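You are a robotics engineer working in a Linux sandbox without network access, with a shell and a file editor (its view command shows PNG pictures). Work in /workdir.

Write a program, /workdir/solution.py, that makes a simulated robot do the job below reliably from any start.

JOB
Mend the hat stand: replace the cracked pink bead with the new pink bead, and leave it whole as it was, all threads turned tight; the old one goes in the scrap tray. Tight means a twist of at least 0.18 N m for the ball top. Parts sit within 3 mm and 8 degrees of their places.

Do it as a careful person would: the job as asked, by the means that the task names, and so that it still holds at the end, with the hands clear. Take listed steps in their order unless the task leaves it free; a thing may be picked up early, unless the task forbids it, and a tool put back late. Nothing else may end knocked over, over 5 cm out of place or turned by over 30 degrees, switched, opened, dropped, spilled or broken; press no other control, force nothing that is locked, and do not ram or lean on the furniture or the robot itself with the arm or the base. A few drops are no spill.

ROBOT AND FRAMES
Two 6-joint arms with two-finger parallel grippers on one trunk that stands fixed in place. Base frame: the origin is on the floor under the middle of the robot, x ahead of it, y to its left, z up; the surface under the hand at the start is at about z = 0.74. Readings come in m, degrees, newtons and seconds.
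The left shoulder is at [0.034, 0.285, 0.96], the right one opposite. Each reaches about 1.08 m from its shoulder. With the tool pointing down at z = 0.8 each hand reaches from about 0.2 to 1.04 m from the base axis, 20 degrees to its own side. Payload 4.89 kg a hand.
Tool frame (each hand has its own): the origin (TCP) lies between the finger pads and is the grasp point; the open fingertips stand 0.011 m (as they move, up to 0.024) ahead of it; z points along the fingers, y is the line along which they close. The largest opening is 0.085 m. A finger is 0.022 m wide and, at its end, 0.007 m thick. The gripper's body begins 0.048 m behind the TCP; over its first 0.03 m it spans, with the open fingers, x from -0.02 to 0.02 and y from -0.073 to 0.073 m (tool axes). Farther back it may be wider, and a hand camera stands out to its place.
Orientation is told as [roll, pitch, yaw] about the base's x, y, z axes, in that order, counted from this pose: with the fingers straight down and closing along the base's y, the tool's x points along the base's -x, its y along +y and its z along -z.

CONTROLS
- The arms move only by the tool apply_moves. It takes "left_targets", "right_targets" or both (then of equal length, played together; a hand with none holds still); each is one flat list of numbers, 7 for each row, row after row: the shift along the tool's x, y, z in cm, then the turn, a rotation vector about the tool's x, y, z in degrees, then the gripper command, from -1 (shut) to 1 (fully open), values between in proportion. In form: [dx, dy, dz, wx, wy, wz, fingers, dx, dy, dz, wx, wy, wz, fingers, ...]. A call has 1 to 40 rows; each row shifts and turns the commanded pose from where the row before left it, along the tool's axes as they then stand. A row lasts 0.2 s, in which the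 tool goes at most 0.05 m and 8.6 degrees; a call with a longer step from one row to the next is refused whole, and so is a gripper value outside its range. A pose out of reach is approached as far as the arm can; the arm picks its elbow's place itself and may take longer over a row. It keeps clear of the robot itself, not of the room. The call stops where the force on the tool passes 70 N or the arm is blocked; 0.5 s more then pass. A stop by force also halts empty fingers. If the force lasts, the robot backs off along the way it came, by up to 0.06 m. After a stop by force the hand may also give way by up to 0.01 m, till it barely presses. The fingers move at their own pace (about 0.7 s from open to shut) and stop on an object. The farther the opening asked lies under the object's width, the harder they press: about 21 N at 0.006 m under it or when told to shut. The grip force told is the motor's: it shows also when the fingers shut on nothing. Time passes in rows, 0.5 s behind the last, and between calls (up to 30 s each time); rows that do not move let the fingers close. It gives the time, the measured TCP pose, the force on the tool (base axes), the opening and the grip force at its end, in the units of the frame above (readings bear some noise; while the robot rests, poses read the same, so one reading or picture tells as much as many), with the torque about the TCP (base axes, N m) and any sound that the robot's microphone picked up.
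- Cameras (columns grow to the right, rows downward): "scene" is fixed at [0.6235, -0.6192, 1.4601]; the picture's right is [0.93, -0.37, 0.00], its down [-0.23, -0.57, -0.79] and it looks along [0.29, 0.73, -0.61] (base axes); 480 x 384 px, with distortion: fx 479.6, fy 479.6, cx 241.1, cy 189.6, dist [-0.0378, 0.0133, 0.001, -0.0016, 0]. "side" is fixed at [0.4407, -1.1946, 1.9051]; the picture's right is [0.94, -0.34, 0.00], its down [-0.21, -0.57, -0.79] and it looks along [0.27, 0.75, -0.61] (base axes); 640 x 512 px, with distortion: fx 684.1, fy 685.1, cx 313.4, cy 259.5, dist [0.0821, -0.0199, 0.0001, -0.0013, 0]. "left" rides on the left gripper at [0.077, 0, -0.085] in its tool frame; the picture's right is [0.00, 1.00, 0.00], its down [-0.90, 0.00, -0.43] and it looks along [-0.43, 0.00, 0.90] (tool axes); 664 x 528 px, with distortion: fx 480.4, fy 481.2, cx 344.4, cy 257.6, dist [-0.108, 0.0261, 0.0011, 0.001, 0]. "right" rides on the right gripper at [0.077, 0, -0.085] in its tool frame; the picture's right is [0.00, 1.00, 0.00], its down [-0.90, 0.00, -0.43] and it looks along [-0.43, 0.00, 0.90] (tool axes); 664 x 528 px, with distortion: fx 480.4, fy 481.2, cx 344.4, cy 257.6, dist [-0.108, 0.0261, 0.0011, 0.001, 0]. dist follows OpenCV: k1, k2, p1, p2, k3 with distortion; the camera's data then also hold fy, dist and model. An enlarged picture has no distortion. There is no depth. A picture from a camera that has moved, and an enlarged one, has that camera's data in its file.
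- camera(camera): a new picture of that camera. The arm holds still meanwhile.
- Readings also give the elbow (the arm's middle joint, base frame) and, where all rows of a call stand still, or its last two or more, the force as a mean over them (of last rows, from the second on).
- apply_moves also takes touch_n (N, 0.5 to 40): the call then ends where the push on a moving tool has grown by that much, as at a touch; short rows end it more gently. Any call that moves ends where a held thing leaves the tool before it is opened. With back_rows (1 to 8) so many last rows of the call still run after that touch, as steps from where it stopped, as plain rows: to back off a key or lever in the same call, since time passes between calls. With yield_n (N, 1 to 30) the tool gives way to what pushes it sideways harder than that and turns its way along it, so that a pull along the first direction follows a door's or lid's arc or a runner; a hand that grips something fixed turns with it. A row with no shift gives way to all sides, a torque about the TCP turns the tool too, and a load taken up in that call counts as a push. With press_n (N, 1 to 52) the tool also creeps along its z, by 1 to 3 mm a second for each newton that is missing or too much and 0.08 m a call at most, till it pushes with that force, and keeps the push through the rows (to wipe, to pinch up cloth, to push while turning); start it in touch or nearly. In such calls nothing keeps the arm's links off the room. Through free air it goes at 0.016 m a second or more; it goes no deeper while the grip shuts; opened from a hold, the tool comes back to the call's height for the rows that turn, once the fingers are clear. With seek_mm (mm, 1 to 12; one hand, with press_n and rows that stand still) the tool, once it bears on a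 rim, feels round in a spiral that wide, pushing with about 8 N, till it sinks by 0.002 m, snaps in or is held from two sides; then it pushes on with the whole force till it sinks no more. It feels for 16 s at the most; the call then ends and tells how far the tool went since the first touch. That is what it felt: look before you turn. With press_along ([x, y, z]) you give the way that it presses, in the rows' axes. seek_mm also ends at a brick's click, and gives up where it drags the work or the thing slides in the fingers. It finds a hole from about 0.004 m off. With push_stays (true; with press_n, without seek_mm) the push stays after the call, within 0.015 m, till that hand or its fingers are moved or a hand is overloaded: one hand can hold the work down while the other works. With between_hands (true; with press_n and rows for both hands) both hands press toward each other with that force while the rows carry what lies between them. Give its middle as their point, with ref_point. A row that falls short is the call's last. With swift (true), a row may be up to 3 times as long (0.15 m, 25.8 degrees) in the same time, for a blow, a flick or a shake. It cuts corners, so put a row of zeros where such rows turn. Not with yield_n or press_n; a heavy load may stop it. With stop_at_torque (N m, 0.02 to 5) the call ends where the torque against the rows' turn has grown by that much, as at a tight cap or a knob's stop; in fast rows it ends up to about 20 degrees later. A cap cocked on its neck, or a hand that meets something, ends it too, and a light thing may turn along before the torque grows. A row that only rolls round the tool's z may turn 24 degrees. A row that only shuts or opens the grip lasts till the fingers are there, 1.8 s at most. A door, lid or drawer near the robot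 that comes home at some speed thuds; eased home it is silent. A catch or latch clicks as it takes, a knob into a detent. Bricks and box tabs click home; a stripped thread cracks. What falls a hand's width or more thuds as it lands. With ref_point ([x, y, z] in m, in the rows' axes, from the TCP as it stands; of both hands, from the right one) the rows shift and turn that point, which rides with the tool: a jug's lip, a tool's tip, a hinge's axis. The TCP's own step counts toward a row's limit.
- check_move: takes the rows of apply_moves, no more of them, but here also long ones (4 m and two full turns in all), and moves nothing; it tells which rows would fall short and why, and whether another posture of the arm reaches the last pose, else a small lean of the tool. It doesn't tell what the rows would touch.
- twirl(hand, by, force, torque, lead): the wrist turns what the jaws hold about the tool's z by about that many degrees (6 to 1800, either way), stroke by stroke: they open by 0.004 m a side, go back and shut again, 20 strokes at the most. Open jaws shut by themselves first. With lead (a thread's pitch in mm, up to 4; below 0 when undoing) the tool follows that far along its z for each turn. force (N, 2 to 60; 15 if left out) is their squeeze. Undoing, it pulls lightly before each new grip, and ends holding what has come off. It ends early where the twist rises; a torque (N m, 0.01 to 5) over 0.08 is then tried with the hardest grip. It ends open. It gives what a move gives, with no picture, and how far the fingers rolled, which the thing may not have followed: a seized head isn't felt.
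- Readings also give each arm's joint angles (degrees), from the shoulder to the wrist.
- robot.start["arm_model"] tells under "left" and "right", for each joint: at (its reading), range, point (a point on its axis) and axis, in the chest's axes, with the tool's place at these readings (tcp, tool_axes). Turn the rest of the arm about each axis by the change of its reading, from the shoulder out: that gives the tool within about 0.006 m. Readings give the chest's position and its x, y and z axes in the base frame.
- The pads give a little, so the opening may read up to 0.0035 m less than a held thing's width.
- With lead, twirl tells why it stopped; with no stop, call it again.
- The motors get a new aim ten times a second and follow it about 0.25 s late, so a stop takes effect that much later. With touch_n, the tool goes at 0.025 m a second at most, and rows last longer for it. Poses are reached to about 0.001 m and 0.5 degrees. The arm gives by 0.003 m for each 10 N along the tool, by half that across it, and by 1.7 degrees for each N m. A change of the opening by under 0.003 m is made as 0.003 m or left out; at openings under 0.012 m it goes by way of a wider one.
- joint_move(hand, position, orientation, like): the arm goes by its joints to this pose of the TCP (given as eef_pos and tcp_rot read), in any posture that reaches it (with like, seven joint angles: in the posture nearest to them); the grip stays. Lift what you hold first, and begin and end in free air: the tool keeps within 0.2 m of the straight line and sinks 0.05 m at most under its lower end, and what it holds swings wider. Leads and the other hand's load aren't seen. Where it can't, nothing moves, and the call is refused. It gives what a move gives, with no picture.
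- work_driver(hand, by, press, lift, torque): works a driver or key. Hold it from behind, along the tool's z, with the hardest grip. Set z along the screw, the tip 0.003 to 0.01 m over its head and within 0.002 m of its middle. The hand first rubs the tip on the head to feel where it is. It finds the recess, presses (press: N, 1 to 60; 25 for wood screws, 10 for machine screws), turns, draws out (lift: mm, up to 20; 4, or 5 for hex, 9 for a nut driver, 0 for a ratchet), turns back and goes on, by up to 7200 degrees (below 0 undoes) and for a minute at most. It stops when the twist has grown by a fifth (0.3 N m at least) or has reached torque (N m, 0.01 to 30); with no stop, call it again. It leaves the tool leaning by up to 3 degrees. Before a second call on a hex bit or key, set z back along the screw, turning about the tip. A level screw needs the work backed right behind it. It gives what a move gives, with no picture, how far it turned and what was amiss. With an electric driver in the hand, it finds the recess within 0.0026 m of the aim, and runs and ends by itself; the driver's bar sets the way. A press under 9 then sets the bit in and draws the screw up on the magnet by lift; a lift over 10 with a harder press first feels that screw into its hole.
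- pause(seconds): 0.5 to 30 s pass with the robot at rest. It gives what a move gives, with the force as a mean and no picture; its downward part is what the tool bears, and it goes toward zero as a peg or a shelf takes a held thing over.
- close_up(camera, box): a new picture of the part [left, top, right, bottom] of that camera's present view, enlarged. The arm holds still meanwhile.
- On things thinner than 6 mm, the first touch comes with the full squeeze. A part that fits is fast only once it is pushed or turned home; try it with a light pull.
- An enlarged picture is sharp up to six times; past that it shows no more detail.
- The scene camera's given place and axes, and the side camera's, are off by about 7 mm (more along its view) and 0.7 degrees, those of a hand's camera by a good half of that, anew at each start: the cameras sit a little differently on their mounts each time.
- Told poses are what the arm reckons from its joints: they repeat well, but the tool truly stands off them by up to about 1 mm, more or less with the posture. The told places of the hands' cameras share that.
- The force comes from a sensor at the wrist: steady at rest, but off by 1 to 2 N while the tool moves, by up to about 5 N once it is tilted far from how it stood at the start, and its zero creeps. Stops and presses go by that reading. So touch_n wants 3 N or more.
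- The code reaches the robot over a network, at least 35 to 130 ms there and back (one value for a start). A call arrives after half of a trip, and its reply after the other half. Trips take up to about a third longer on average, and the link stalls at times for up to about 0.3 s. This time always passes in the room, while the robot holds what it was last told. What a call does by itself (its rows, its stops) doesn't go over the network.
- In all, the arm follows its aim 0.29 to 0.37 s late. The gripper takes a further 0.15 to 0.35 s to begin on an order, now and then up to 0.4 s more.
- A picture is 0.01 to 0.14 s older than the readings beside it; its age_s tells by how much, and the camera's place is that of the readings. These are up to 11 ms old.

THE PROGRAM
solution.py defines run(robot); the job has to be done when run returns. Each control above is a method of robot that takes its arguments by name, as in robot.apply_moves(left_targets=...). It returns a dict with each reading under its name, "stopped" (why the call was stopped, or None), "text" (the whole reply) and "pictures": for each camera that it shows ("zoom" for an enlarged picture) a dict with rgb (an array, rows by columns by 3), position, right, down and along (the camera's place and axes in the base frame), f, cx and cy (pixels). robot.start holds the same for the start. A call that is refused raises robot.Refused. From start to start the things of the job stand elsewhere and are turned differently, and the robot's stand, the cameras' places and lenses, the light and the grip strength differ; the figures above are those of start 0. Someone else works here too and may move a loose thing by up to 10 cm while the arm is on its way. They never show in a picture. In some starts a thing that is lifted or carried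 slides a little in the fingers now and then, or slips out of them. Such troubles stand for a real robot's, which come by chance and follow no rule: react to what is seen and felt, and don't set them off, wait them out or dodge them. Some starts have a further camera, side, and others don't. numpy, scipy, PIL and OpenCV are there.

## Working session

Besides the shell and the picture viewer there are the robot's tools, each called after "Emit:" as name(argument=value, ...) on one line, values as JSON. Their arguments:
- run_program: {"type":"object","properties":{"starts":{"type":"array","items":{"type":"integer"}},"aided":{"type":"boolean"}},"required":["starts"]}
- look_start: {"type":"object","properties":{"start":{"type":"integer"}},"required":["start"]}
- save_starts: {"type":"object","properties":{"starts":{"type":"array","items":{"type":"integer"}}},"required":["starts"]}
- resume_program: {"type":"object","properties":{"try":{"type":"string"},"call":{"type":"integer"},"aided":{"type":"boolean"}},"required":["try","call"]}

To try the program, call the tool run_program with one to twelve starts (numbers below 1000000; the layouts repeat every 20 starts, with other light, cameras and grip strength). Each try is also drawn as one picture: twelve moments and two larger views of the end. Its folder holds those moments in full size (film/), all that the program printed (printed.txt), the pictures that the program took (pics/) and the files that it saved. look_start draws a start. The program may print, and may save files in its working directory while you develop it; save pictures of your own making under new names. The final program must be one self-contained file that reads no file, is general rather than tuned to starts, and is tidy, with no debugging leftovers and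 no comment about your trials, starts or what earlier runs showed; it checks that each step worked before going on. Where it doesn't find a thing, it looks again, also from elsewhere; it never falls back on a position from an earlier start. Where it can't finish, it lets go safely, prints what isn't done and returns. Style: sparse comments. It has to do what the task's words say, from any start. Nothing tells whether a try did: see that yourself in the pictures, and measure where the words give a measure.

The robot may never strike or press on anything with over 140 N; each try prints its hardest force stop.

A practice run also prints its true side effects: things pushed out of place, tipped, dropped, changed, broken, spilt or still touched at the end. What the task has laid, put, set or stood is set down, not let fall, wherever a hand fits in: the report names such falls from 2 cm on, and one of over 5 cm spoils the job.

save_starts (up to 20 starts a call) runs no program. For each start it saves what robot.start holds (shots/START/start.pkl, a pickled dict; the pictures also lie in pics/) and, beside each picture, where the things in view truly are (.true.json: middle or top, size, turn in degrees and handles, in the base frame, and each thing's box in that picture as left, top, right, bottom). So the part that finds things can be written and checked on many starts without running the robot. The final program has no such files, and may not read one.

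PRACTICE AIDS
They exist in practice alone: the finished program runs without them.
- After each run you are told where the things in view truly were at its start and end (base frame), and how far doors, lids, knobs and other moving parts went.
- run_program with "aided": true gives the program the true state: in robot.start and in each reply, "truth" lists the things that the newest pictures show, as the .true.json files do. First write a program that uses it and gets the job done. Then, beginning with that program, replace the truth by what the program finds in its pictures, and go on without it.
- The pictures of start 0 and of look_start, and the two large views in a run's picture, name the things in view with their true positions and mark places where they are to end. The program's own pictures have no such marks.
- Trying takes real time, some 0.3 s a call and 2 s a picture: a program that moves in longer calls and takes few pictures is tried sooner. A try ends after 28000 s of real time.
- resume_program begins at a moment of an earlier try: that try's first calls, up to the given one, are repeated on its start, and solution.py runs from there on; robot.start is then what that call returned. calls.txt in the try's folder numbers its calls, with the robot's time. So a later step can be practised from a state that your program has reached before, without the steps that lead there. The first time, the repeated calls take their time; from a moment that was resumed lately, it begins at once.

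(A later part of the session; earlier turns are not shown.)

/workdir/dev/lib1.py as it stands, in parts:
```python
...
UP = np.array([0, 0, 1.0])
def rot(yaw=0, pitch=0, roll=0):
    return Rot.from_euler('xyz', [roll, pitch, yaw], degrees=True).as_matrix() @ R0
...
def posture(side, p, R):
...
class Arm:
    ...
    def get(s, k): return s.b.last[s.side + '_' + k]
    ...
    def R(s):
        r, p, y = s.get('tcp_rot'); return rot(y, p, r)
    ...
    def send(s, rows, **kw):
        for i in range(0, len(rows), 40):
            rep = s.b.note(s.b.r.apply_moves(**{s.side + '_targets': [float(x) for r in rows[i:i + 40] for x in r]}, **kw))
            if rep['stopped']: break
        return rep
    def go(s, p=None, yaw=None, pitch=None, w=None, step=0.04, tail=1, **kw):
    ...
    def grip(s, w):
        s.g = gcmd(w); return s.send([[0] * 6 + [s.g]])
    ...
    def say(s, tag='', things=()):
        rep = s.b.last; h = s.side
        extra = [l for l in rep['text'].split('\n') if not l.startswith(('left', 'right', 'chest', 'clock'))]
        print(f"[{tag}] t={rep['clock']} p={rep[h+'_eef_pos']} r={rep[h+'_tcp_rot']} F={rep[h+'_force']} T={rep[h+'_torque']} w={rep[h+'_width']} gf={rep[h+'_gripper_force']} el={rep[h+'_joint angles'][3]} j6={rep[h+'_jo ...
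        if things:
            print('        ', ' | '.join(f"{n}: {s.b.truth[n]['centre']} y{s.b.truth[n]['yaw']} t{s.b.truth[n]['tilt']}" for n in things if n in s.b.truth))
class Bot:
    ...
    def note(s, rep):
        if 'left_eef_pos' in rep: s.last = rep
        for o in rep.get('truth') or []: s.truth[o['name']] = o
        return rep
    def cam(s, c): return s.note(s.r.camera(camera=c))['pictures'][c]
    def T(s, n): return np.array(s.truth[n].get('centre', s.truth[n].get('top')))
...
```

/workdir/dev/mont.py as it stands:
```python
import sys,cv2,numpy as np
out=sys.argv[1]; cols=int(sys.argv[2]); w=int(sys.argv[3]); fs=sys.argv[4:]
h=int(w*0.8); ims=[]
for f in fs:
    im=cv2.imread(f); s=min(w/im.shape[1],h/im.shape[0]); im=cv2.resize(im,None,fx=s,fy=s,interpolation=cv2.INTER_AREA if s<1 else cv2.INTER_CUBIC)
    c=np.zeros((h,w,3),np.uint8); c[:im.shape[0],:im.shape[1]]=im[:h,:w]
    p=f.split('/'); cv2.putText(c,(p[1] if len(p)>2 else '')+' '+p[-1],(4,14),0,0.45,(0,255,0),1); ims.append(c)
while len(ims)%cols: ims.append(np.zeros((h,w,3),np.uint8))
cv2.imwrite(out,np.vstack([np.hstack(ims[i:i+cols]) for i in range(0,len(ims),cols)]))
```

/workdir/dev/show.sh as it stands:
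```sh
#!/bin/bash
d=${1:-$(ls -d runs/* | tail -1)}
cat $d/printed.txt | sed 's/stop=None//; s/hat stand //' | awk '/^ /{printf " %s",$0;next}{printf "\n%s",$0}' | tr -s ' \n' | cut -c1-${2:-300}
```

```bash
cd /workdir; dev/show.sh; ls $(ls -d runs/* | tail -1)/pics/*.png
```

```text
[r] t=198.1 p=[0.6999, -0.1001, 0.9208] r=[0.3, -75.1, 46.6] F=[0.9, -0.2, -0.2] T=[0.05, 0.04, 0.12] w=0.0851 gf=0.1 el=112.5 j6=-14.4 
[touch] t=212.7 p=[0.7597, 0.2599, 0.7739] r=[0.1, 0.3, 0.1] F=[0.4, 0.5, 0.7] T=[-0.06, 0.03, 0.01] w=0.0528 gf=20.7 el=83.6 j6=2.3 stop=stopped in row 9 (left hand): the force on the tool changed by as much as was asked; the commanded pose now lies on the row's line, as far along as the tool got [
[down] t=214.0 p=[0.7597, 0.2599, 0.7739] r=[0.1, 0.3, 0.1] F=[0.2, 0.7, 0.8] T=[-0.09, 0.02, 0.01] w=0.0528 gf=20.7 el=83.6 j6=2.3 ball top: [0.76, 0.26, 0.775] y14.0 t0 | foot: [0.856, 0.073, 0.835] y-13.0 t0 | teal bead: [0.856, 0.073, 0.893] y-13.0 t0
[left] t=216.6 p=[0.7595, 0.2599, 0.8343] r=[0.1, 0.3, 0.1] F=[0.4, 0.0, -0.1] T=[0.01, 0.04, -0.02] w=0.0707 gf=0.1 el=81.8 j6=2.3 ball top: [0.76, 0.26, 0.775] y14.0 t0 | foot: [0.856, 0.073, 0.835] y-13.0 t0 | teal bead: [0.856, 0.073, 0.893] y-13.0 t0
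[pre] t=226.1 p=[0.822, 0.0934, 0.9622] r=[0.0, 30.3, 149.7] F=[-0.8, 0.8, -1.4] T=[-0.13, -0.2, -0.01] w=0.0707 gf=0.0 el=79.4 j6=163.2 
(np.float64(0.6291288629610505), np.float64(163.23905875262872), np.float64(-11.069942032610726))
[at] t=228.1 p=[0.8526, 0.0745, 0.8986] r=[0.0, 30.3, 149.7] F=[-0.8, 1.4, -2.0] T=[-0.21, -0.24, -0.06] w=0.0707 gf=0.1 el=74.3 j6=164.1 
[grip] t=230.2 p=[0.8525, 0.0745, 0.8987] r=[0.0, 30.3, 149.7] F=[-0.9, 0.9, -1.4] T=[-0.14, -0.21, -0.03] w=0.0448 gf=20.8 el=74.3 j6=164.1 ball top: [0.76, 0.26, 0.775] y14.0 t0 | foot: [0.856, 0.073, 0.835] y-13.0 t0 | teal bead: [0.856, 0.073, 0.893] y-13.0 t0
[up] t=233.6 p=[0.8526, 0.0747, 0.9538] r=[0.0, 30.3, 149.7] F=[-0.7, 0.7, -1.3] T=[-0.09, -0.16, -0.03] w=0.0448 gf=21.1 el=71.8 j6=164.1 ball top: [0.76, 0.26, 0.775] y14.0 t0 | foot: [0.856, 0.073, 0.835] y-13.0 t0 | teal bead: [0.856, 0.073, 0.948] y-13.0 t0
[aside] t=234.8 p=[0.8176, 0.0746, 0.9532] r=[0.1, 30.1, 149.7] F=[-1.1, 0.8, -2.0] T=[-0.12, -0.23, -0.01] w=0.0448 gf=20.4 el=79.0 j6=164.7 ball top: [0.76, 0.26, 0.775] y14.0 t0 | foot: [0.856, 0.073, 0.835] y-13.0 t0 | teal bead: [0.821, 0.073, 0.947] y-13.0 t0
[over 0.0] t=236.2 p=[0.8525, 0.0748, 0.9542] r=[0.0, 30.2, 149.7] F=[-0.8, 1.0, -1.7] T=[-0.13, -0.22, -0.03] w=0.0448 gf=21.6 el=71.7 j6=164.1 
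[ins] t=239.6 p=[0.8528, 0.0744, 0.9288] r=[0.0, 30.2, 149.7] F=[-1.0, 1.2, -1.3] T=[-0.15, -0.2, -0.03] w=0.0448 gf=20.7 el=72.9 j6=164.1 
[ins] t=240.9 p=[0.8528, 0.0745, 0.9289] r=[0.0, 30.2, 149.7] F=[-0.8, 1.2, -1.4] T=[-0.16, -0.16, -0.05] w=0.0448 gf=21.2 el=72.9 j6=164.1 ball top: [0.76, 0.26, 0.775] y14.0 t0 | foot: [0.856, 0.073, 0.835] y-13.0 t0 | teal bead: [0.856, 0.073, 0.923] y-13.0 t0
[over 0.001] t=244.1 p=[0.854, 0.0744, 0.9537] r=[0.0, 30.2, 149.7] F=[-0.8, 0.7, -2.2] T=[-0.13, -0.22, -0.03] w=0.0448 gf=21.1 el=71.4 j6=164.1 
[ins] t=247.4 p=[0.8535, 0.0746, 0.9317] r=[0.0, 30.1, 149.7] F=[-1.4, 1.1, -1.7] T=[-0.09, -0.16, 0.0] w=0.0448 gf=20.8 el=72.6 j6=164.1 stop=stopped in row 14 (left hand): the force on the tool changed by as much as was asked; the commanded pose now lies on the row's line, as far along as the tool
[ins] t=248.7 p=[0.8537, 0.0744, 0.932] r=[0.0, 30.2, 149.7] F=[-0.8, 0.7, -1.1] T=[-0.08, -0.16, 0.0] w=0.0448 gf=20.8 el=72.6 j6=164.1 ball top: [0.76, 0.26, 0.775] y14.0 t0 | foot: [0.856, 0.073, 0.835] y-13.0 t0 | teal bead: [0.857, 0.073, 0.926] y-13.0 t0
[over 0.002] t=251.8 p=[0.8549, 0.075, 0.9537] r=[0.0, 30.2, 149.7] F=[-1.0, 0.8, -2.2] T=[-0.15, -0.26, -0.01] w=0.0448 gf=20.8 el=71.3 j6=164.1 
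[ins] t=253.8 p=[0.8545, 0.0751, 0.9435] r=[0.1, 30.1, 149.7] F=[-1.5, 0.8, -1.5] T=[-0.13, -0.18, -0.03] w=0.0448 gf=20.4 el=71.8 j6=164.1 stop=stopped in row 7 (left hand): the force on the tool changed by as much as was asked; the commanded pose now lies on the row's line, as far along as the too
[ins] t=255.1 p=[0.8546, 0.0751, 0.9437] r=[0.0, 30.1, 149.7] F=[-1.2, 1.2, -1.3] T=[-0.16, -0.18, -0.03] w=0.0448 gf=20.5 el=71.8 j6=164.1 ball top: [0.76, 0.26, 0.775] y14.0 t0 | foot: [0.856, 0.073, 0.835] y-13.0 t0 | teal bead: [0.858, 0.073, 0.938] y-13.0 t0
[over 0.003] t=257.9 p=[0.856, 0.0747, 0.9542] r=[0.0, 30.2, 149.7] F=[-1.3, 0.7, -2.0] T=[-0.11, -0.28, 0.01] w=0.0448 gf=20.3 el=71.0 j6=164.1 
[ins] t=259.8 p=[0.8557, 0.0746, 0.9446] r=[0.1, 30.1, 149.7] F=[-1.1, 0.9, -1.0] T=[-0.11, -0.12, -0.03] w=0.0448 gf=21.2 el=71.4 j6=164.1 stop=stopped in row 7 (left hand): the force on the tool changed by as much as was asked; the commanded pose now lies on the row's line, as far along as the too
[ins] t=261.0 p=[0.8558, 0.0745, 0.9448] r=[0.0, 30.1, 149.7] F=[-0.9, 0.8, -1.2] T=[-0.09, -0.16, -0.01] w=0.0448 gf=20.3 el=71.4 j6=164.1 ball top: [0.76, 0.26, 0.775] y14.0 t0 | foot: [0.856, 0.073, 0.835] y-13.0 t0 | teal bead: [0.859, 0.073, 0.939] y-13.0 t0
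[over -0.002] t=263.6 p=[0.8504, 0.0747, 0.9532] r=[0.0, 30.2, 149.7] F=[-0.5, 0.6, -2.1] T=[-0.1, -0.18, -0.01] w=0.0448 gf=21.0 el=72.2 j6=164.1 
[ins] t=265.7 p=[0.8512, 0.0748, 0.9435] r=[0.0, 30.2, 149.7] F=[0.3, 0.3, -1.2] T=[-0.07, -0.25, 0.03] w=0.0448 gf=20.6 el=72.6 j6=164.1 stop=stopped in row 8 (left hand): the force on the tool changed by as much as was asked; the commanded pose now lies on the row's line, as far along as the tool 
[ins] t=267.0 p=[0.851, 0.0747, 0.9436] r=[0.0, 30.2, 149.7] F=[-0.6, 0.4, -1.4] T=[-0.06, -0.21, 0.03] w=0.0448 gf=20.6 el=72.6 j6=164.1 ball top: [0.76, 0.26, 0.775] y14.0 t0 | foot: [0.856, 0.073, 0.835] y-13.0 t0 | teal bead: [0.855, 0.073, 0.938] y-13.0 t0
[over -0.003] t=269.8 p=[0.85, 0.0743, 0.9537] r=[0.0, 30.2, 149.7] F=[-1.2, 1.2, -1.8] T=[-0.18, -0.26, -0.03] w=0.0448 gf=20.8 el=72.2 j6=164.2 
[ins] t=271.8 p=[0.8498, 0.074, 0.9451] r=[0.0, 30.2, 149.7] F=[-1.1, 0.8, -0.6] T=[-0.12, -0.24, -0.01] w=0.0448 gf=20.4 el=72.8 j6=164.2 stop=stopped in row 7 (left hand): the force on the tool changed by as much as was asked; the commanded pose now lies on the row's line, as far along as the tool
[ins] t=273.1 p=[0.8498, 0.074, 0.9451] r=[0.0, 30.2, 149.7] F=[-0.7, 1.2, -1.0] T=[-0.15, -0.17, -0.03] w=0.0448 gf=20.6 el=72.8 j6=164.2 ball top: [0.76, 0.26, 0.775] y14.0 t0 | foot: [0.856, 0.073, 0.835] y-13.0 t0 | teal bead: [0.853, 0.072, 0.939] y-13.0 t0
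runs/005_start0/pics/172_right.png
runs/005_start0/pics/173_zoom.png
runs/005_start0/pics/175_right.png
runs/005_start0/pics/182_left.png
runs/005_start0/pics/186_left.png
runs/005_start0/pics/191_left.png
runs/005_start0/pics/192_zoom.png
runs/005_start0/pics/195_left.png
runs/005_start0/pics/197_left.png
runs/005_start0/pics/198_zoom.png
runs/005_start0/pics/200_left.png
runs/005_start0/pics/201_zoom.png
runs/005_start0/pics/203_left.png
runs/005_start0/pics/208_left.png
runs/005_start0/pics/213_left.png
runs/005_start0/pics/219_left.png
runs/005_start0/pics/224_left.png
runs/005_start0/pics/229_left.png
runs/005_start0/pics/235_left.png
```

```bash
cd /workdir; P=runs/005_start0/pics; python3 dev/mont.py my/a.png 4 500 $P/{173_zoom,175_right,182_left,186_left,191_left,192_zoom,197_left,198_zoom,200_left,203_left,208_left,219_left}.png; sed -i 's/stop={rep\[.stopped.\]}", extra or ..)/stop={str(rep["stopped"])[:60]}", [e for e in extra if not e.startswith("stopped")] or "")/' dev/lib1.py; python3 --version; grep -n "stop=" dev/lib1.py
```

```text
Python 3.13.15
57:        print(f"[{tag}] t={rep['clock']} p={rep[h+'_eef_pos']} r={rep[h+'_tcp_rot']} F={rep[h+'_force']} T={rep[h+'_torque']} w={rep[h+'_width']} gf={rep[h+'_gripper_force']} el={rep[h+'_joint angles'][3]} j6={rep[h+'_joint angles'][6]} stop={str(rep["stopped"])[:60]}", [e for e in extra if not e.startswith("stopped")] or "")
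```

View /workdir/my/a.png

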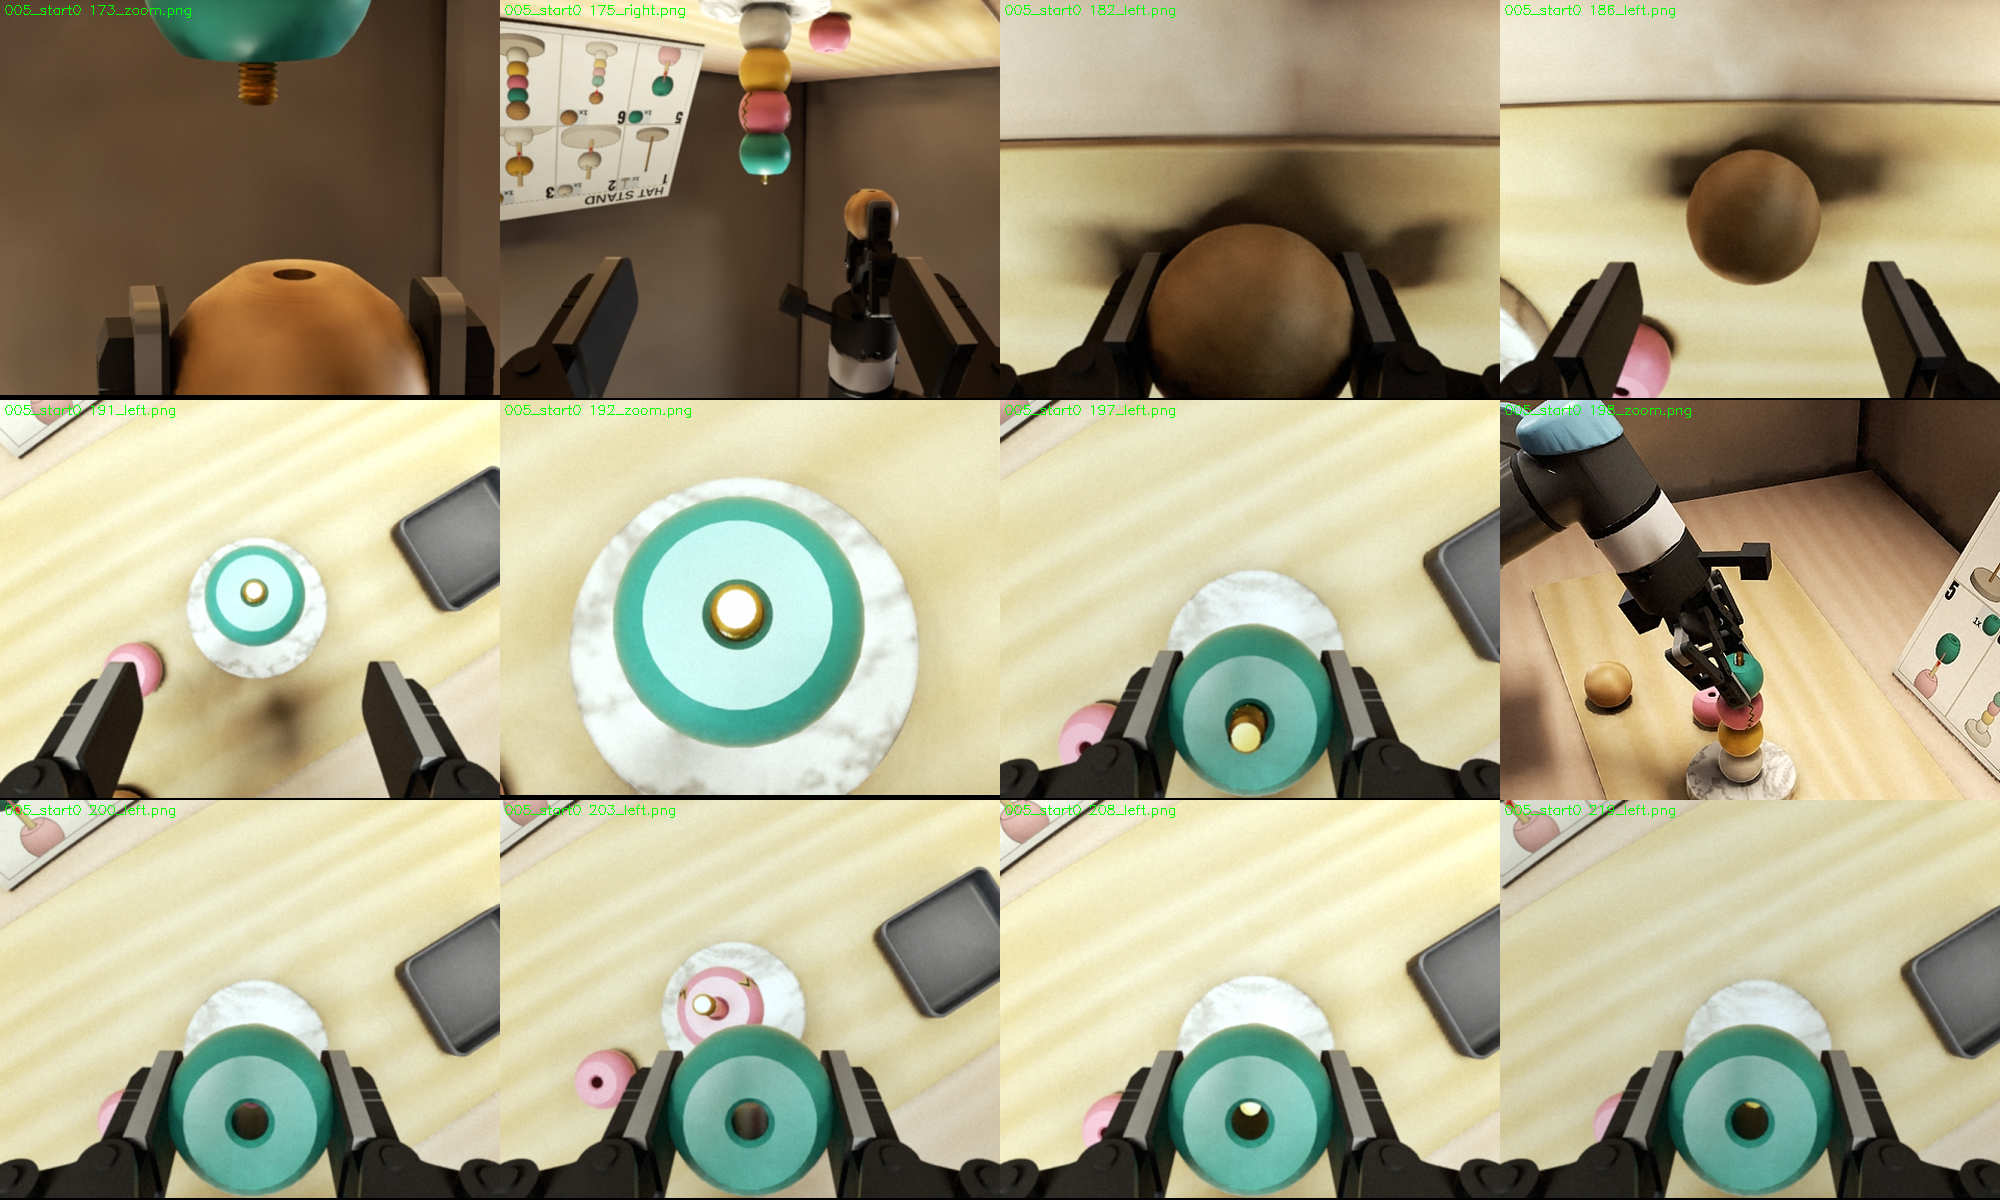

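```bash
cd /workdir; cat > dev/p5.py <<'EOF'
TH=('ball top','hat stand foot')
BZ=0.749
def az_of(side,p): return posture(side,np.array(p),rot())[2]
def rho(side,p): return np.hypot(p[0]-0.06,p[1]-(0.42 if side=='left' else -0.42))
def settle(a,p,yaw=None,pitch=None):
    yaw=a.yaw if yaw is None else yaw
    for i in range(4):
        a.go(p,yaw,pitch,tail=2)
        if np.linalg.norm(a.p-p)<0.00025: break
def turn(a,deg,dz=0,tail=2,rate=None,**kw):
    tilted=abs(a.get('tcp_rot')[1])>2
    n=int(np.ceil(abs(deg)/(rate or (8 if tilted else 24)))); ax=a.R.T@UP if tilted else np.array([0,0,-1.0])
    return a.send([[*(ax*dz*100/n),*(ax*deg/n),a.g]]*n+[[0]*6+[a.g]]*tail,**kw)
def fresh(b,n,a=None):
    for c in ([a.side] if a else [])+['scene','side','left','right']:
        b.truth.pop(n,None); b.cam(c)
        if n in b.truth: return b.T(n)
    raise Exception('lost '+n)
def inhand(b,a,n,tag):
    p=fresh(b,n,a); print(f"<{tag}> t={b.last['clock']} {n} inhand", np.round(a.R.T@(p-a.p)*1000,1), 'tilt',b.truth[n]['tilt'],'w',a.get('width'), 'at',p, [l for l in b.last['text'].split('\n') if not l.startswith(('left','right','chest','clock'))])
    if np.linalg.norm(p-a.p)>0.03:
        for i in range(3):
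            b.note(b.r.pause(seconds=2)); print('   dropped',fresh(b,n),b.truth[n])
        raise SystemExit
def home(a): 
    s=1 if a.side=='left' else -1
    p=a.p; a.go([p[0]-0.05,p[1],max(p[2],0.99)]); a.go([0.55,0.38*s,1.08],0,0,w=0.085)
def spot(b,a,taken):
    c=b.T('hat stand foot'); best=None
    for dx in np.arange(-0.06,0.07,0.02):
        for dy in np.arange(-0.4,0.41,0.02):
            p=np.array([c[0]+dx,c[1]+dy,BZ])
            cl=min([np.linalg.norm((p-q)[:2])-r for q,r in taken]+[0.11])
            if rho(a.side,p)>0.88: continue
            s=cl-0.1*abs(dy)-0.1*abs(dx)
            if best is None or s>best[0]: best=(s,p)
    return best[1]
def upyaw(a,p):
    az=az_of(a.side,p); return az+(160 if a.side=='left' else -160)
def pick_bead(b,a,n,P=35):
    for i in range(3):
        p=fresh(b,n); yaw=upyaw(a,p); z=rot(yaw,P)[:,2]
        a.go([*a.p[:2],max(a.p[2],0.99)]); a.go([*(p-z*0.09)[:2],0.99],yaw,P,w=0.07); a.go(p-z*0.09,tail=2)
        if np.linalg.norm(fresh(b,n,a)-p)>0.003: print('MOVED',n,p,b.T(n)); continue
        a.go(p-z*0.006,step=0.02); settle(a,p-z*0.006,yaw,P)
        if np.linalg.norm(fresh(b,n,a)-p)>0.003: print('MOVED late',n,p,b.T(n)); continue
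        break
    a.grip(0); inhand(b,a,n,'grip')
    a.go([*a.p[:2],0.955],step=0.01); inhand(b,a,n,'lift')
def put(b,a,n,p,h,yaw,P):
    off=a.p-b.T(n); d=yaw-a.yaw; off=Rot.from_euler('z',d,degrees=True).apply(off)
    a.go([*(p+off)[:2],a.p[2]],yaw,P,step=0.03); inhand(b,a,n,'carried')
    off=a.p-b.T(n)
    a.go(p+off+UP*(h+0.008),step=0.03); inhand(b,a,n,'low'); a.go(a.p-UP*0.02,step=0.002,touch_n=4); a.say('touch'); a.grip(0.075); a.go(a.p-a.R[:,2]*0.07); print('put',n,fresh(b,n,a),b.truth[n]['tilt'])
def thread(b,a,n,zc):
    c=fresh(b,'hat stand foot'); yaw=upyaw(a,c)
    off=Rot.from_euler('z',yaw-a.yaw,degrees=True).apply(a.p-b.T(n))
    a.go(np.array([c[0],c[1],0.949])+off,yaw,35,step=0.03); inhand(b,a,n,'carried'); c=fresh(b,'hat stand foot',a)
    off=a.p-b.T(n); settle(a,np.array([c[0],c[1],0.945])+off,yaw,35)
    a.go(np.array([c[0],c[1],zc-0.003])+off,step=0.003,touch_n=9); a.say('ins',(n,'hat stand foot')); inhand(b,a,n,'in')
    a.grip(0.075); a.go(a.p-a.R[:,2]*0.08,step=0.02); print('on',n,fresh(b,n,a),b.truth[n]['tilt'])
def run(robot):
    try: job(robot)
    except SystemExit: pass
def job(robot):
    b = Bot(robot)
    c=fresh(b,'ball top'); a=b.left if c[1]>0 else b.right; o=b.right if c[1]>0 else b.left
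    home(o); c[2]=0.9345
    az=az_of(a.side,c); P=0; H=150
    if posture(a.side,c+UP*0.013,rot(az))[0]>0.807:
        H=60
        for P in range(-6,-40,-2):
            if max(posture(a.side,c+UP*0.013,rot(az+y,P))[0] for y in (-H,H))<0.805: break
    print('pitch',P,'reach',posture(a.side,c+UP*0.013,rot(az,P)))
    u=np.array([np.cos(np.radians(az)),np.sin(np.radians(az)),0])
    def approach():
        a.go([*(c-u*0.09)[:2],1.0],az,P,w=0.085); a.go(c-u*0.09); 
    for i in range(3):
        approach(); q=fresh(b,'ball top',a)
        if np.linalg.norm((q-c)[:2])<0.003: break
        print('MOVED stand',c,q); c[:2]=q[:2]; a.go(a.p+UP*0.07)
    print('truth in move', len(a.go(c,step=0.02).get('truth') or []), list(b.last['pictures']))
    z=c[2]; tot=0
    for k in range(25):
        a.grip(0.066); turn(a,az-H-a.yaw,tail=0); settle(a,np.array([c[0],c[1],z]),pitch=P); a.grip(0)
        a.send([[*(a.R.T@UP*-(0.3 if k==0 else 0.1)),0,0,0,-1]]+[[0]*6+[-1]]*2)
        if k==0: a.say('pressed'); turn(a,30,rate=4,tail=0); a.send([[*(a.R.T@UP*0.2),0,0,0,-1]])
        d=2*H-(30 if k==0 else 0); tot+=2*H; z+=0.00125*2*H/360
        turn(a,d,0.00125*2*H/360,tail=3); f0=a.get('force')[2]
        if k%3==0 or tot>2000: b.cam('scene'); a.say(f'turned {tot}',TH)
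        if tot>1750:
            z0=a.p[2]; a.send([[*(a.R.T@UP*0.22),0,0,0,-1]]+[[0]*6+[-1]]*3); print('   pull',tot,f0,a.get('force')[2],round(a.p[2]-z0,4))
            if a.p[2]-z0>0.0012 and a.get('force')[2]>f0-5: 
                if tot>=2350: break
            a.send([[*(a.R.T@UP*-0.12),0,0,0,-1]])
    a.go([*a.p[:2],0.951],step=0.003); inhand(b,a,'ball top','off'); a.go(a.p-u*0.03,az,P); inhand(b,a,'ball top','back')
    fresh(b,'scrap'); fresh(b,'pink bead')
    taken=[(b.T('hat stand foot'),0.06),(b.T('scrap'),0.07),(b.T('pink bead'),0.025)]
    s1=spot(b,a,taken); taken.append((s1,0.03)); s2=spot(b,a,taken); print('spots',s1,s2)
    put(b,a,'ball top',s1,0.026,az_of(a.side,s1),P)
    pick_bead(b,a,'teal bead'); put(b,a,'teal bead',s2,0.018,upyaw(a,s2),35)
    cur=a
    def use(*ps):
        nonlocal cur
        n=min((b.left,b.right),key=lambda x:max(rho(x.side,p) for p in ps)-(0.08 if x is cur else 0))
        if n is not cur: home(cur)
        cur=n; return n
    h=use(c,fresh(b,'scrap')); pick_bead(b,h,'cracked pink bead'); t=fresh(b,'scrap'); put(b,h,'cracked pink bead',t,0.018,upyaw(h,t),35)
    h=use(c,fresh(b,'pink bead')); pick_bead(b,h,'pink bead'); thread(b,h,'pink bead',0.857)
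    if cur is not a: home(cur)
    pick_bead(b,a,'teal bead'); thread(b,a,'teal bead',0.893)
    for i in range(3):
        p=fresh(b,'ball top'); p[2]=0.7735; a.go([*a.p[:2],0.99]); a.go([*(p-u*0.03)[:2],0.99],az_of(a.side,p),P,w=0.085); a.go(p+UP*0.07)
        if np.linalg.norm((fresh(b,'ball top',a)-p)[:2])<0.003: break
        print('MOVED ball')
    a.go(p,step=0.02); settle(a,p,pitch=P); a.grip(0); inhand(b,a,'ball top','grip'); a.go([*(p-u*0.02)[:2],0.952],step=0.03); inhand(b,a,'ball top','lift')
    c=fresh(b,'hat stand foot'); c[2]=0.952
    a.go(c-u*0.03,az+H,P,step=0.03); inhand(b,a,'ball top','carried'); c[2]=0.949; settle(a,c,pitch=P); inhand(b,a,'ball top','over')
    a.go(c-UP*0.012,step=0.001,touch_n=5); b.cam('scene'); a.say('sit',TH)
    z=a.p[2]; tot=0
    for k in range(30):
        a.send([[*(a.R.T@UP*-0.12),0,0,0,-1]]+[[0]*6+[-1]]*2)
        y0=a.yaw; rep=turn(a,-2*H,-0.00125*2*H/360,tail=3,stop_at_torque=0.1,rate=12 if P==0 else 8); tot+=y0-a.yaw
        if k%3==0 or rep['stopped']: b.cam('scene'); a.say(f'screwed {tot:.0f}',TH)
        if rep['stopped']: break
        z-=0.00125*2*H/360
        a.grip(0.066); turn(a,az+H-a.yaw,tail=0); settle(a,np.array([c[0],c[1],z]),pitch=P); a.grip(0)
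    a.send([[*(a.R.T@UP*-0.4),0,0,0,-1]]+[[0]*6+[-1]]*3)
    for k in range(12):
        turn(a,-4,tail=4); b.cam('scene'); a.say('tight',TH)
        if a.get('torque')[2]>0.3: break
    a.grip(0.085); a.go(a.p-u*0.1); home(a)
EOF
cat dev/lib1.py dev/p5.py > solution.py
```

```text
(no output)
```

Emit:
run_program(starts=[0,3], aided=true)

```text
start 0: the program ran to its end; ended at 504 s after 325 calls; force stops 0; side effects: none; picture: runs/006_start0/film.png
truly, at the start (base frame, m): hat stand foot middle [0.856, 0.073, 0.835], turned -97.0 degrees; white bead middle [0.856, 0.073, 0.785], turned -97.0 degrees; yellow bead middle [0.856, 0.073, 0.821], turned -97.0 degrees; pink bead middle [0.863, 0.187, 0.767], turned 68.0 degrees; teal bead middle [0.856, 0.073, 0.893], turned -97.0 degrees; ball top middle [0.856, 0.073, 0.937], turned -97.0 degrees; cracked pink bead middle [0.856, 0.073, 0.857], turned -97.0 degrees; scrap top [0.813, -0.116, 0.753], turned -90.0 degrees; scrap tray middle [0.813, -0.116, 0.761], turned -90.0 degrees
truly, at the end (base frame, m): hat stand foot middle [0.854, 0.07, 0.835], turned -98.0 degrees; white bead middle [0.855, 0.07, 0.785], turned -98.0 degrees; yellow bead middle [0.855, 0.07, 0.821], turned -98.0 degrees; pink bead middle [0.855, 0.07, 0.857], turned 55.0 degrees; teal bead middle [0.855, 0.07, 0.893], turned -91.0 degrees; ball top middle [0.854, 0.07, 0.937], turned 65.0 degrees; cracked pink bead middle [0.81, -0.115, 0.771], turned -106.0 degrees; scrap top [0.811, -0.116, 0.753], turned -92.0 degrees
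20.6 el=30.6 j6=149.7 stop=stopped in row 12 (left hand): the force on the tool changed 
         ball top: [0.855, 0.072, 0.944] y88.0 t0 | hat stand foot: [0.855, 0.072, 0.835] y-91.0 t0
[screwed 300] t=349.9 p=[0.8547, 0.0718, 0.9417] r=[0.0, 0.2, -165.2] F=[1.5, 0.3, 0.7] T=[0.1, 0.12, -0.02] w=0.0531 gf=20.1 el=30.2 j6=-150.4 stop=None 
         ball top: [0.855, 0.072, 0.943] y148.0 t0 | hat stand foot: [0.855, 0.072, 0.835] y-91.0 t0
[screwed 1200] t=410.6 p=[0.8557, 0.0722, 0.9388] r=[0.0, -0.2, -164.7] F=[1.9, 1.1, 0.1] T=[-0.05, 0.04, 0.0] w=0.0528 gf=20.3 el=29.4 j6=-150.0 stop=None 
         ball top: [0.855, 0.072, 0.94] y-30.0 t0 | hat stand foot: [0.855, 0.072, 0.835] y-93.0 t0
[screwed 2100] t=472.1 p=[0.855, 0.072, 0.9352] r=[0.0, 0.0, -164.5] F=[0.0, 0.3, 0.9] T=[-0.01, 0.0, -0.03] w=0.0528 gf=20.4 el=30.6 j6=-149.8 stop=None 
         ball top: [0.855, 0.072, 0.937] y150.0 t0 | hat stand foot: [0.855, 0.072, 0.835] y-95.0 t0
[screwed 2166] t=487.0 p=[0.8551, 0.0723, 0.9355] r=[0.1, -0.1, 69.8] F=[0.7, 0.1, 1.7] T=[0.01, 0.01, -0.09] w=0.0528 gf=20.7 el=30.4 j6=84.5 stop=stopped in row 7 (left hand): the torque grew by the amount  
         ball top: [0.855, 0.072, 0.937] y85.0 t0 | hat stand foot: [0.855, 0.072, 0.835] y-95.0 t0
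[tight] t=490.2 p=[0.8551, 0.0723, 0.9354] r=[0.1, -0.1, 66.4] F=[0.5, 0.1, 7.6] T=[0.01, 0.1, 0.12] w=0.0528 gf=20.9 el=30.4 j6=81.2 stop=None 
         ball top: [0.855, 0.072, 0.937] y81.0 t0 | hat stand foot: [0.855, 0.072, 0.835] y-95.0 t0
[tight] t=491.9 p=[0.8551, 0.0723, 0.9354] r=[0.0, -0.1, 62.4] F=[0.7, 0.3, 8.0] T=[0.0, 0.13, 0.17] w=0.0528 gf=20.9 el=30.5 j6=77.2 stop=None 
         ball top: [0.855, 0.072, 0.937] y77.0 t0 | hat stand foot: [0.855, 0.072, 0.835] y-95.0 t0
[tight] t=493.7 p=[0.8552, 0.0723, 0.9354] r=[0.0, -0.1, 58.5] F=[0.0, 0.0, 7.2] T=[0.03, 0.04, 0.19] w=0.0528 gf=20.9 el=30.7 j6=73.3 stop=None 
         ball top: [0.855, 0.072, 0.937] y73.0 t0 | hat stand foot: [0.855, 0.072, 0.835] y-95.0 t0
[tight] t=495.4 p=[0.8552, 0.0723, 0.9353] r=[-0.2, -0.2, 54.5] F=[-0.2, 0.3, 7.1] T=[-0.01, 0.02, 0.25] w=0.0528 gf=21.4 el=31.0 j6=69.3 stop=None 
         ball top: [0.855, 0.072, 0.937] y70.0 t0 | hat stand foot: [0.855, 0.072, 0.835] y-95.0 t0
[tight] t=497.1 p=[0.8552, 0.0723, 0.935] r=[-0.1, -0.2, 50.4] F=[-0.8, 0.6, 7.1] T=[-0.02, 0.0, 0.31] w=0.0528 gf=20.5 el=30.9 j6=65.2 stop=None 
         ball top: [0.855, 0.072, 0.937] y66.0 t0 | hat stand foot: [0.855, 0.072, 0.835] y-97.0 t0

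start 3: the program ran to its end; ended at 673 s after 405 calls; force stops 0; side effects: none; picture: runs/006_start3/film.png
truly, at the start (base frame, m): hat stand foot middle [0.897, -0.105, 0.835], turned -82.0 degrees; white bead middle [0.897, -0.105, 0.785], turned -82.0 degrees; yellow bead middle [0.897, -0.105, 0.821], turned -82.0 degrees; pink bead middle [0.781, 0.16, 0.767], turned 150.0 degrees; teal bead middle [0.897, -0.105, 0.893], turned -82.0 degrees; ball top middle [0.897, -0.105, 0.937], turned -82.0 degrees; cracked pink bead middle [0.897, -0.105, 0.857], turned -82.0 degrees; scrap top [0.754, -0.002, 0.753], turned -178.0 degrees
truly, at the end (base frame, m): hat stand foot middle [0.896, -0.104, 0.835], turned -70.0 degrees; white bead middle [0.896, -0.104, 0.785], turned -70.0 degrees; yellow bead middle [0.896, -0.104, 0.821], turned -70.0 degrees; pink bead middle [0.896, -0.104, 0.857], turned 132.0 degrees; teal bead middle [0.897, -0.103, 0.893], turned -76.0 degrees; ball top middle [0.843, -0.31, 0.775], turned 33.0 degrees; cracked pink bead middle [0.753, -0.004, 0.771], turned -66.0 degrees; scrap top [0.754, -0.005, 0.753], turned 179.0 degrees; mending board middle [0.903, -0.045, 0.744], turned -93.0 degrees; scrap tray middle [0.754, -0.005, 0.761], turned 179.0 degrees
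9 p=[0.7514, -0.0045, 0.7782] r=[0.0, 35.0, -138.4] F=[2.6, -0.7, 0.9] T=[0.03, 0.26, 0.18] w=0.0437 gf=22.5 el=90.8 j6=159.7 stop=stopped in row 6 (right hand): the force on the tool changed 
put cracked pink bead [ 0.753 -0.004  0.771] 0
<grip> t=588.0 pink bead inhand [-1.5 -0.5  8. ] tilt 0 w 0.0439 at [0.781 0.16  0.767] []
<lift> t=592.8 pink bead inhand [-2.1 -1.1  8.4] tilt 0 w 0.0439 at [0.78  0.16  0.946] []
<carried> t=596.0 pink bead inhand [-1.3 -1.3  8. ] tilt 0 w 0.0439 at [ 0.896 -0.104  0.948] []
[ins] t=608.8 p=[0.8934, -0.1067, 0.8645] r=[0.1, 35.2, -147.9] F=[4.6, 0.8, 4.3] T=[0.01, 0.14, 0.09] w=0.0439 gf=22.8 el=72.3 j6=160.1 stop=None 
         pink bead: [0.896, -0.104, 0.857] y132.0 t0 | hat stand foot: [0.896, -0.104, 0.835] y-70.0 t0
<in> t=608.8 pink bead inhand [-1.4 -0.9  8.2] tilt 0 w 0.0439 at [ 0.896 -0.104  0.857] []
on pink bead [ 0.896 -0.104  0.857] 0
<grip> t=624.3 teal bead inhand [-1.1 -1.4  8.2] tilt 0 w 0.0429 at [ 0.896 -0.423  0.767] []
<lift> t=629.2 teal bead inhand [-0.6 -1.   8.3] tilt 0 w 0.0429 at [ 0.897 -0.423  0.946] []
<carried> t=632.6 teal bead inhand [-1.3 -0.9  8.4] tilt 0 w 0.0429 at [ 0.897 -0.105  0.948] []
[ins] t=638.9 p=[0.8939, -0.1065, 0.9007] r=[-0.1, 35.0, -147.6] F=[1.0, -1.0, 4.1] T=[-0.04, 0.18, 0.13] w=0.0429 gf=22.5 el=71.1 j6=159.8 stop=None 
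         teal bead: [0.897, -0.104, 0.893] y-76.0 t0 | hat stand foot: [0.896, -0.104, 0.835] y-70.0 t0
<in> t=638.9 teal bead inhand [-1.2 -0.4  8.6] tilt 0 w 0.0429 at [ 0.897 -0.104  0.893] []
on teal bead [ 0.897 -0.103  0.893] 0
<grip> t=660.3 ball top inhand [ 0.2  0.6 -1.4] tilt 0 w 0.0543 at [ 0.896 -0.284  0.775] []
<lift> t=662.5 ball top inhand [ 0.2  0.7 -1.1] tilt 0 w 0.0543 at [ 0.876 -0.287  0.953] []
<carried> t=664.4 ball top inhand [ 91.2 -65.4 165.7] tilt 122 w 0.0 at [ 0.843 -0.31   0.775] ['heard: thud', 'stopped in row 4 (right hand): the held thing left the tool; the commanded pose is now the measured one']
   dropped [ 0.843 -0.31   0.775] {'name': 'ball top', 'centre': [0.843, -0.31, 0.775], 'size': [0.055, 0.055, 0.052], 'yaw': 33.0, 'tilt': 123, 'foot_top_z': [0.731, 0.818]}
   dropped [ 0.843 -0.31   0.775] {'name': 'ball top', 'centre': [0.843, -0.31, 0.775], 'size': [0.055, 0.055, 0.052], 'yaw': 33.0, 'tilt': 123, 'foot_top_z': [0.731, 0.818]}
   dropped [ 0.843 -0.31   0.775] {'name': 'ball top', 'centre': [0.843, -0.31, 0.775], 'size': [0.055, 0.055, 0.052], 'yaw': 33.0, 'tilt': 123, 'foot_top_z': [0.731, 0.818]}
```

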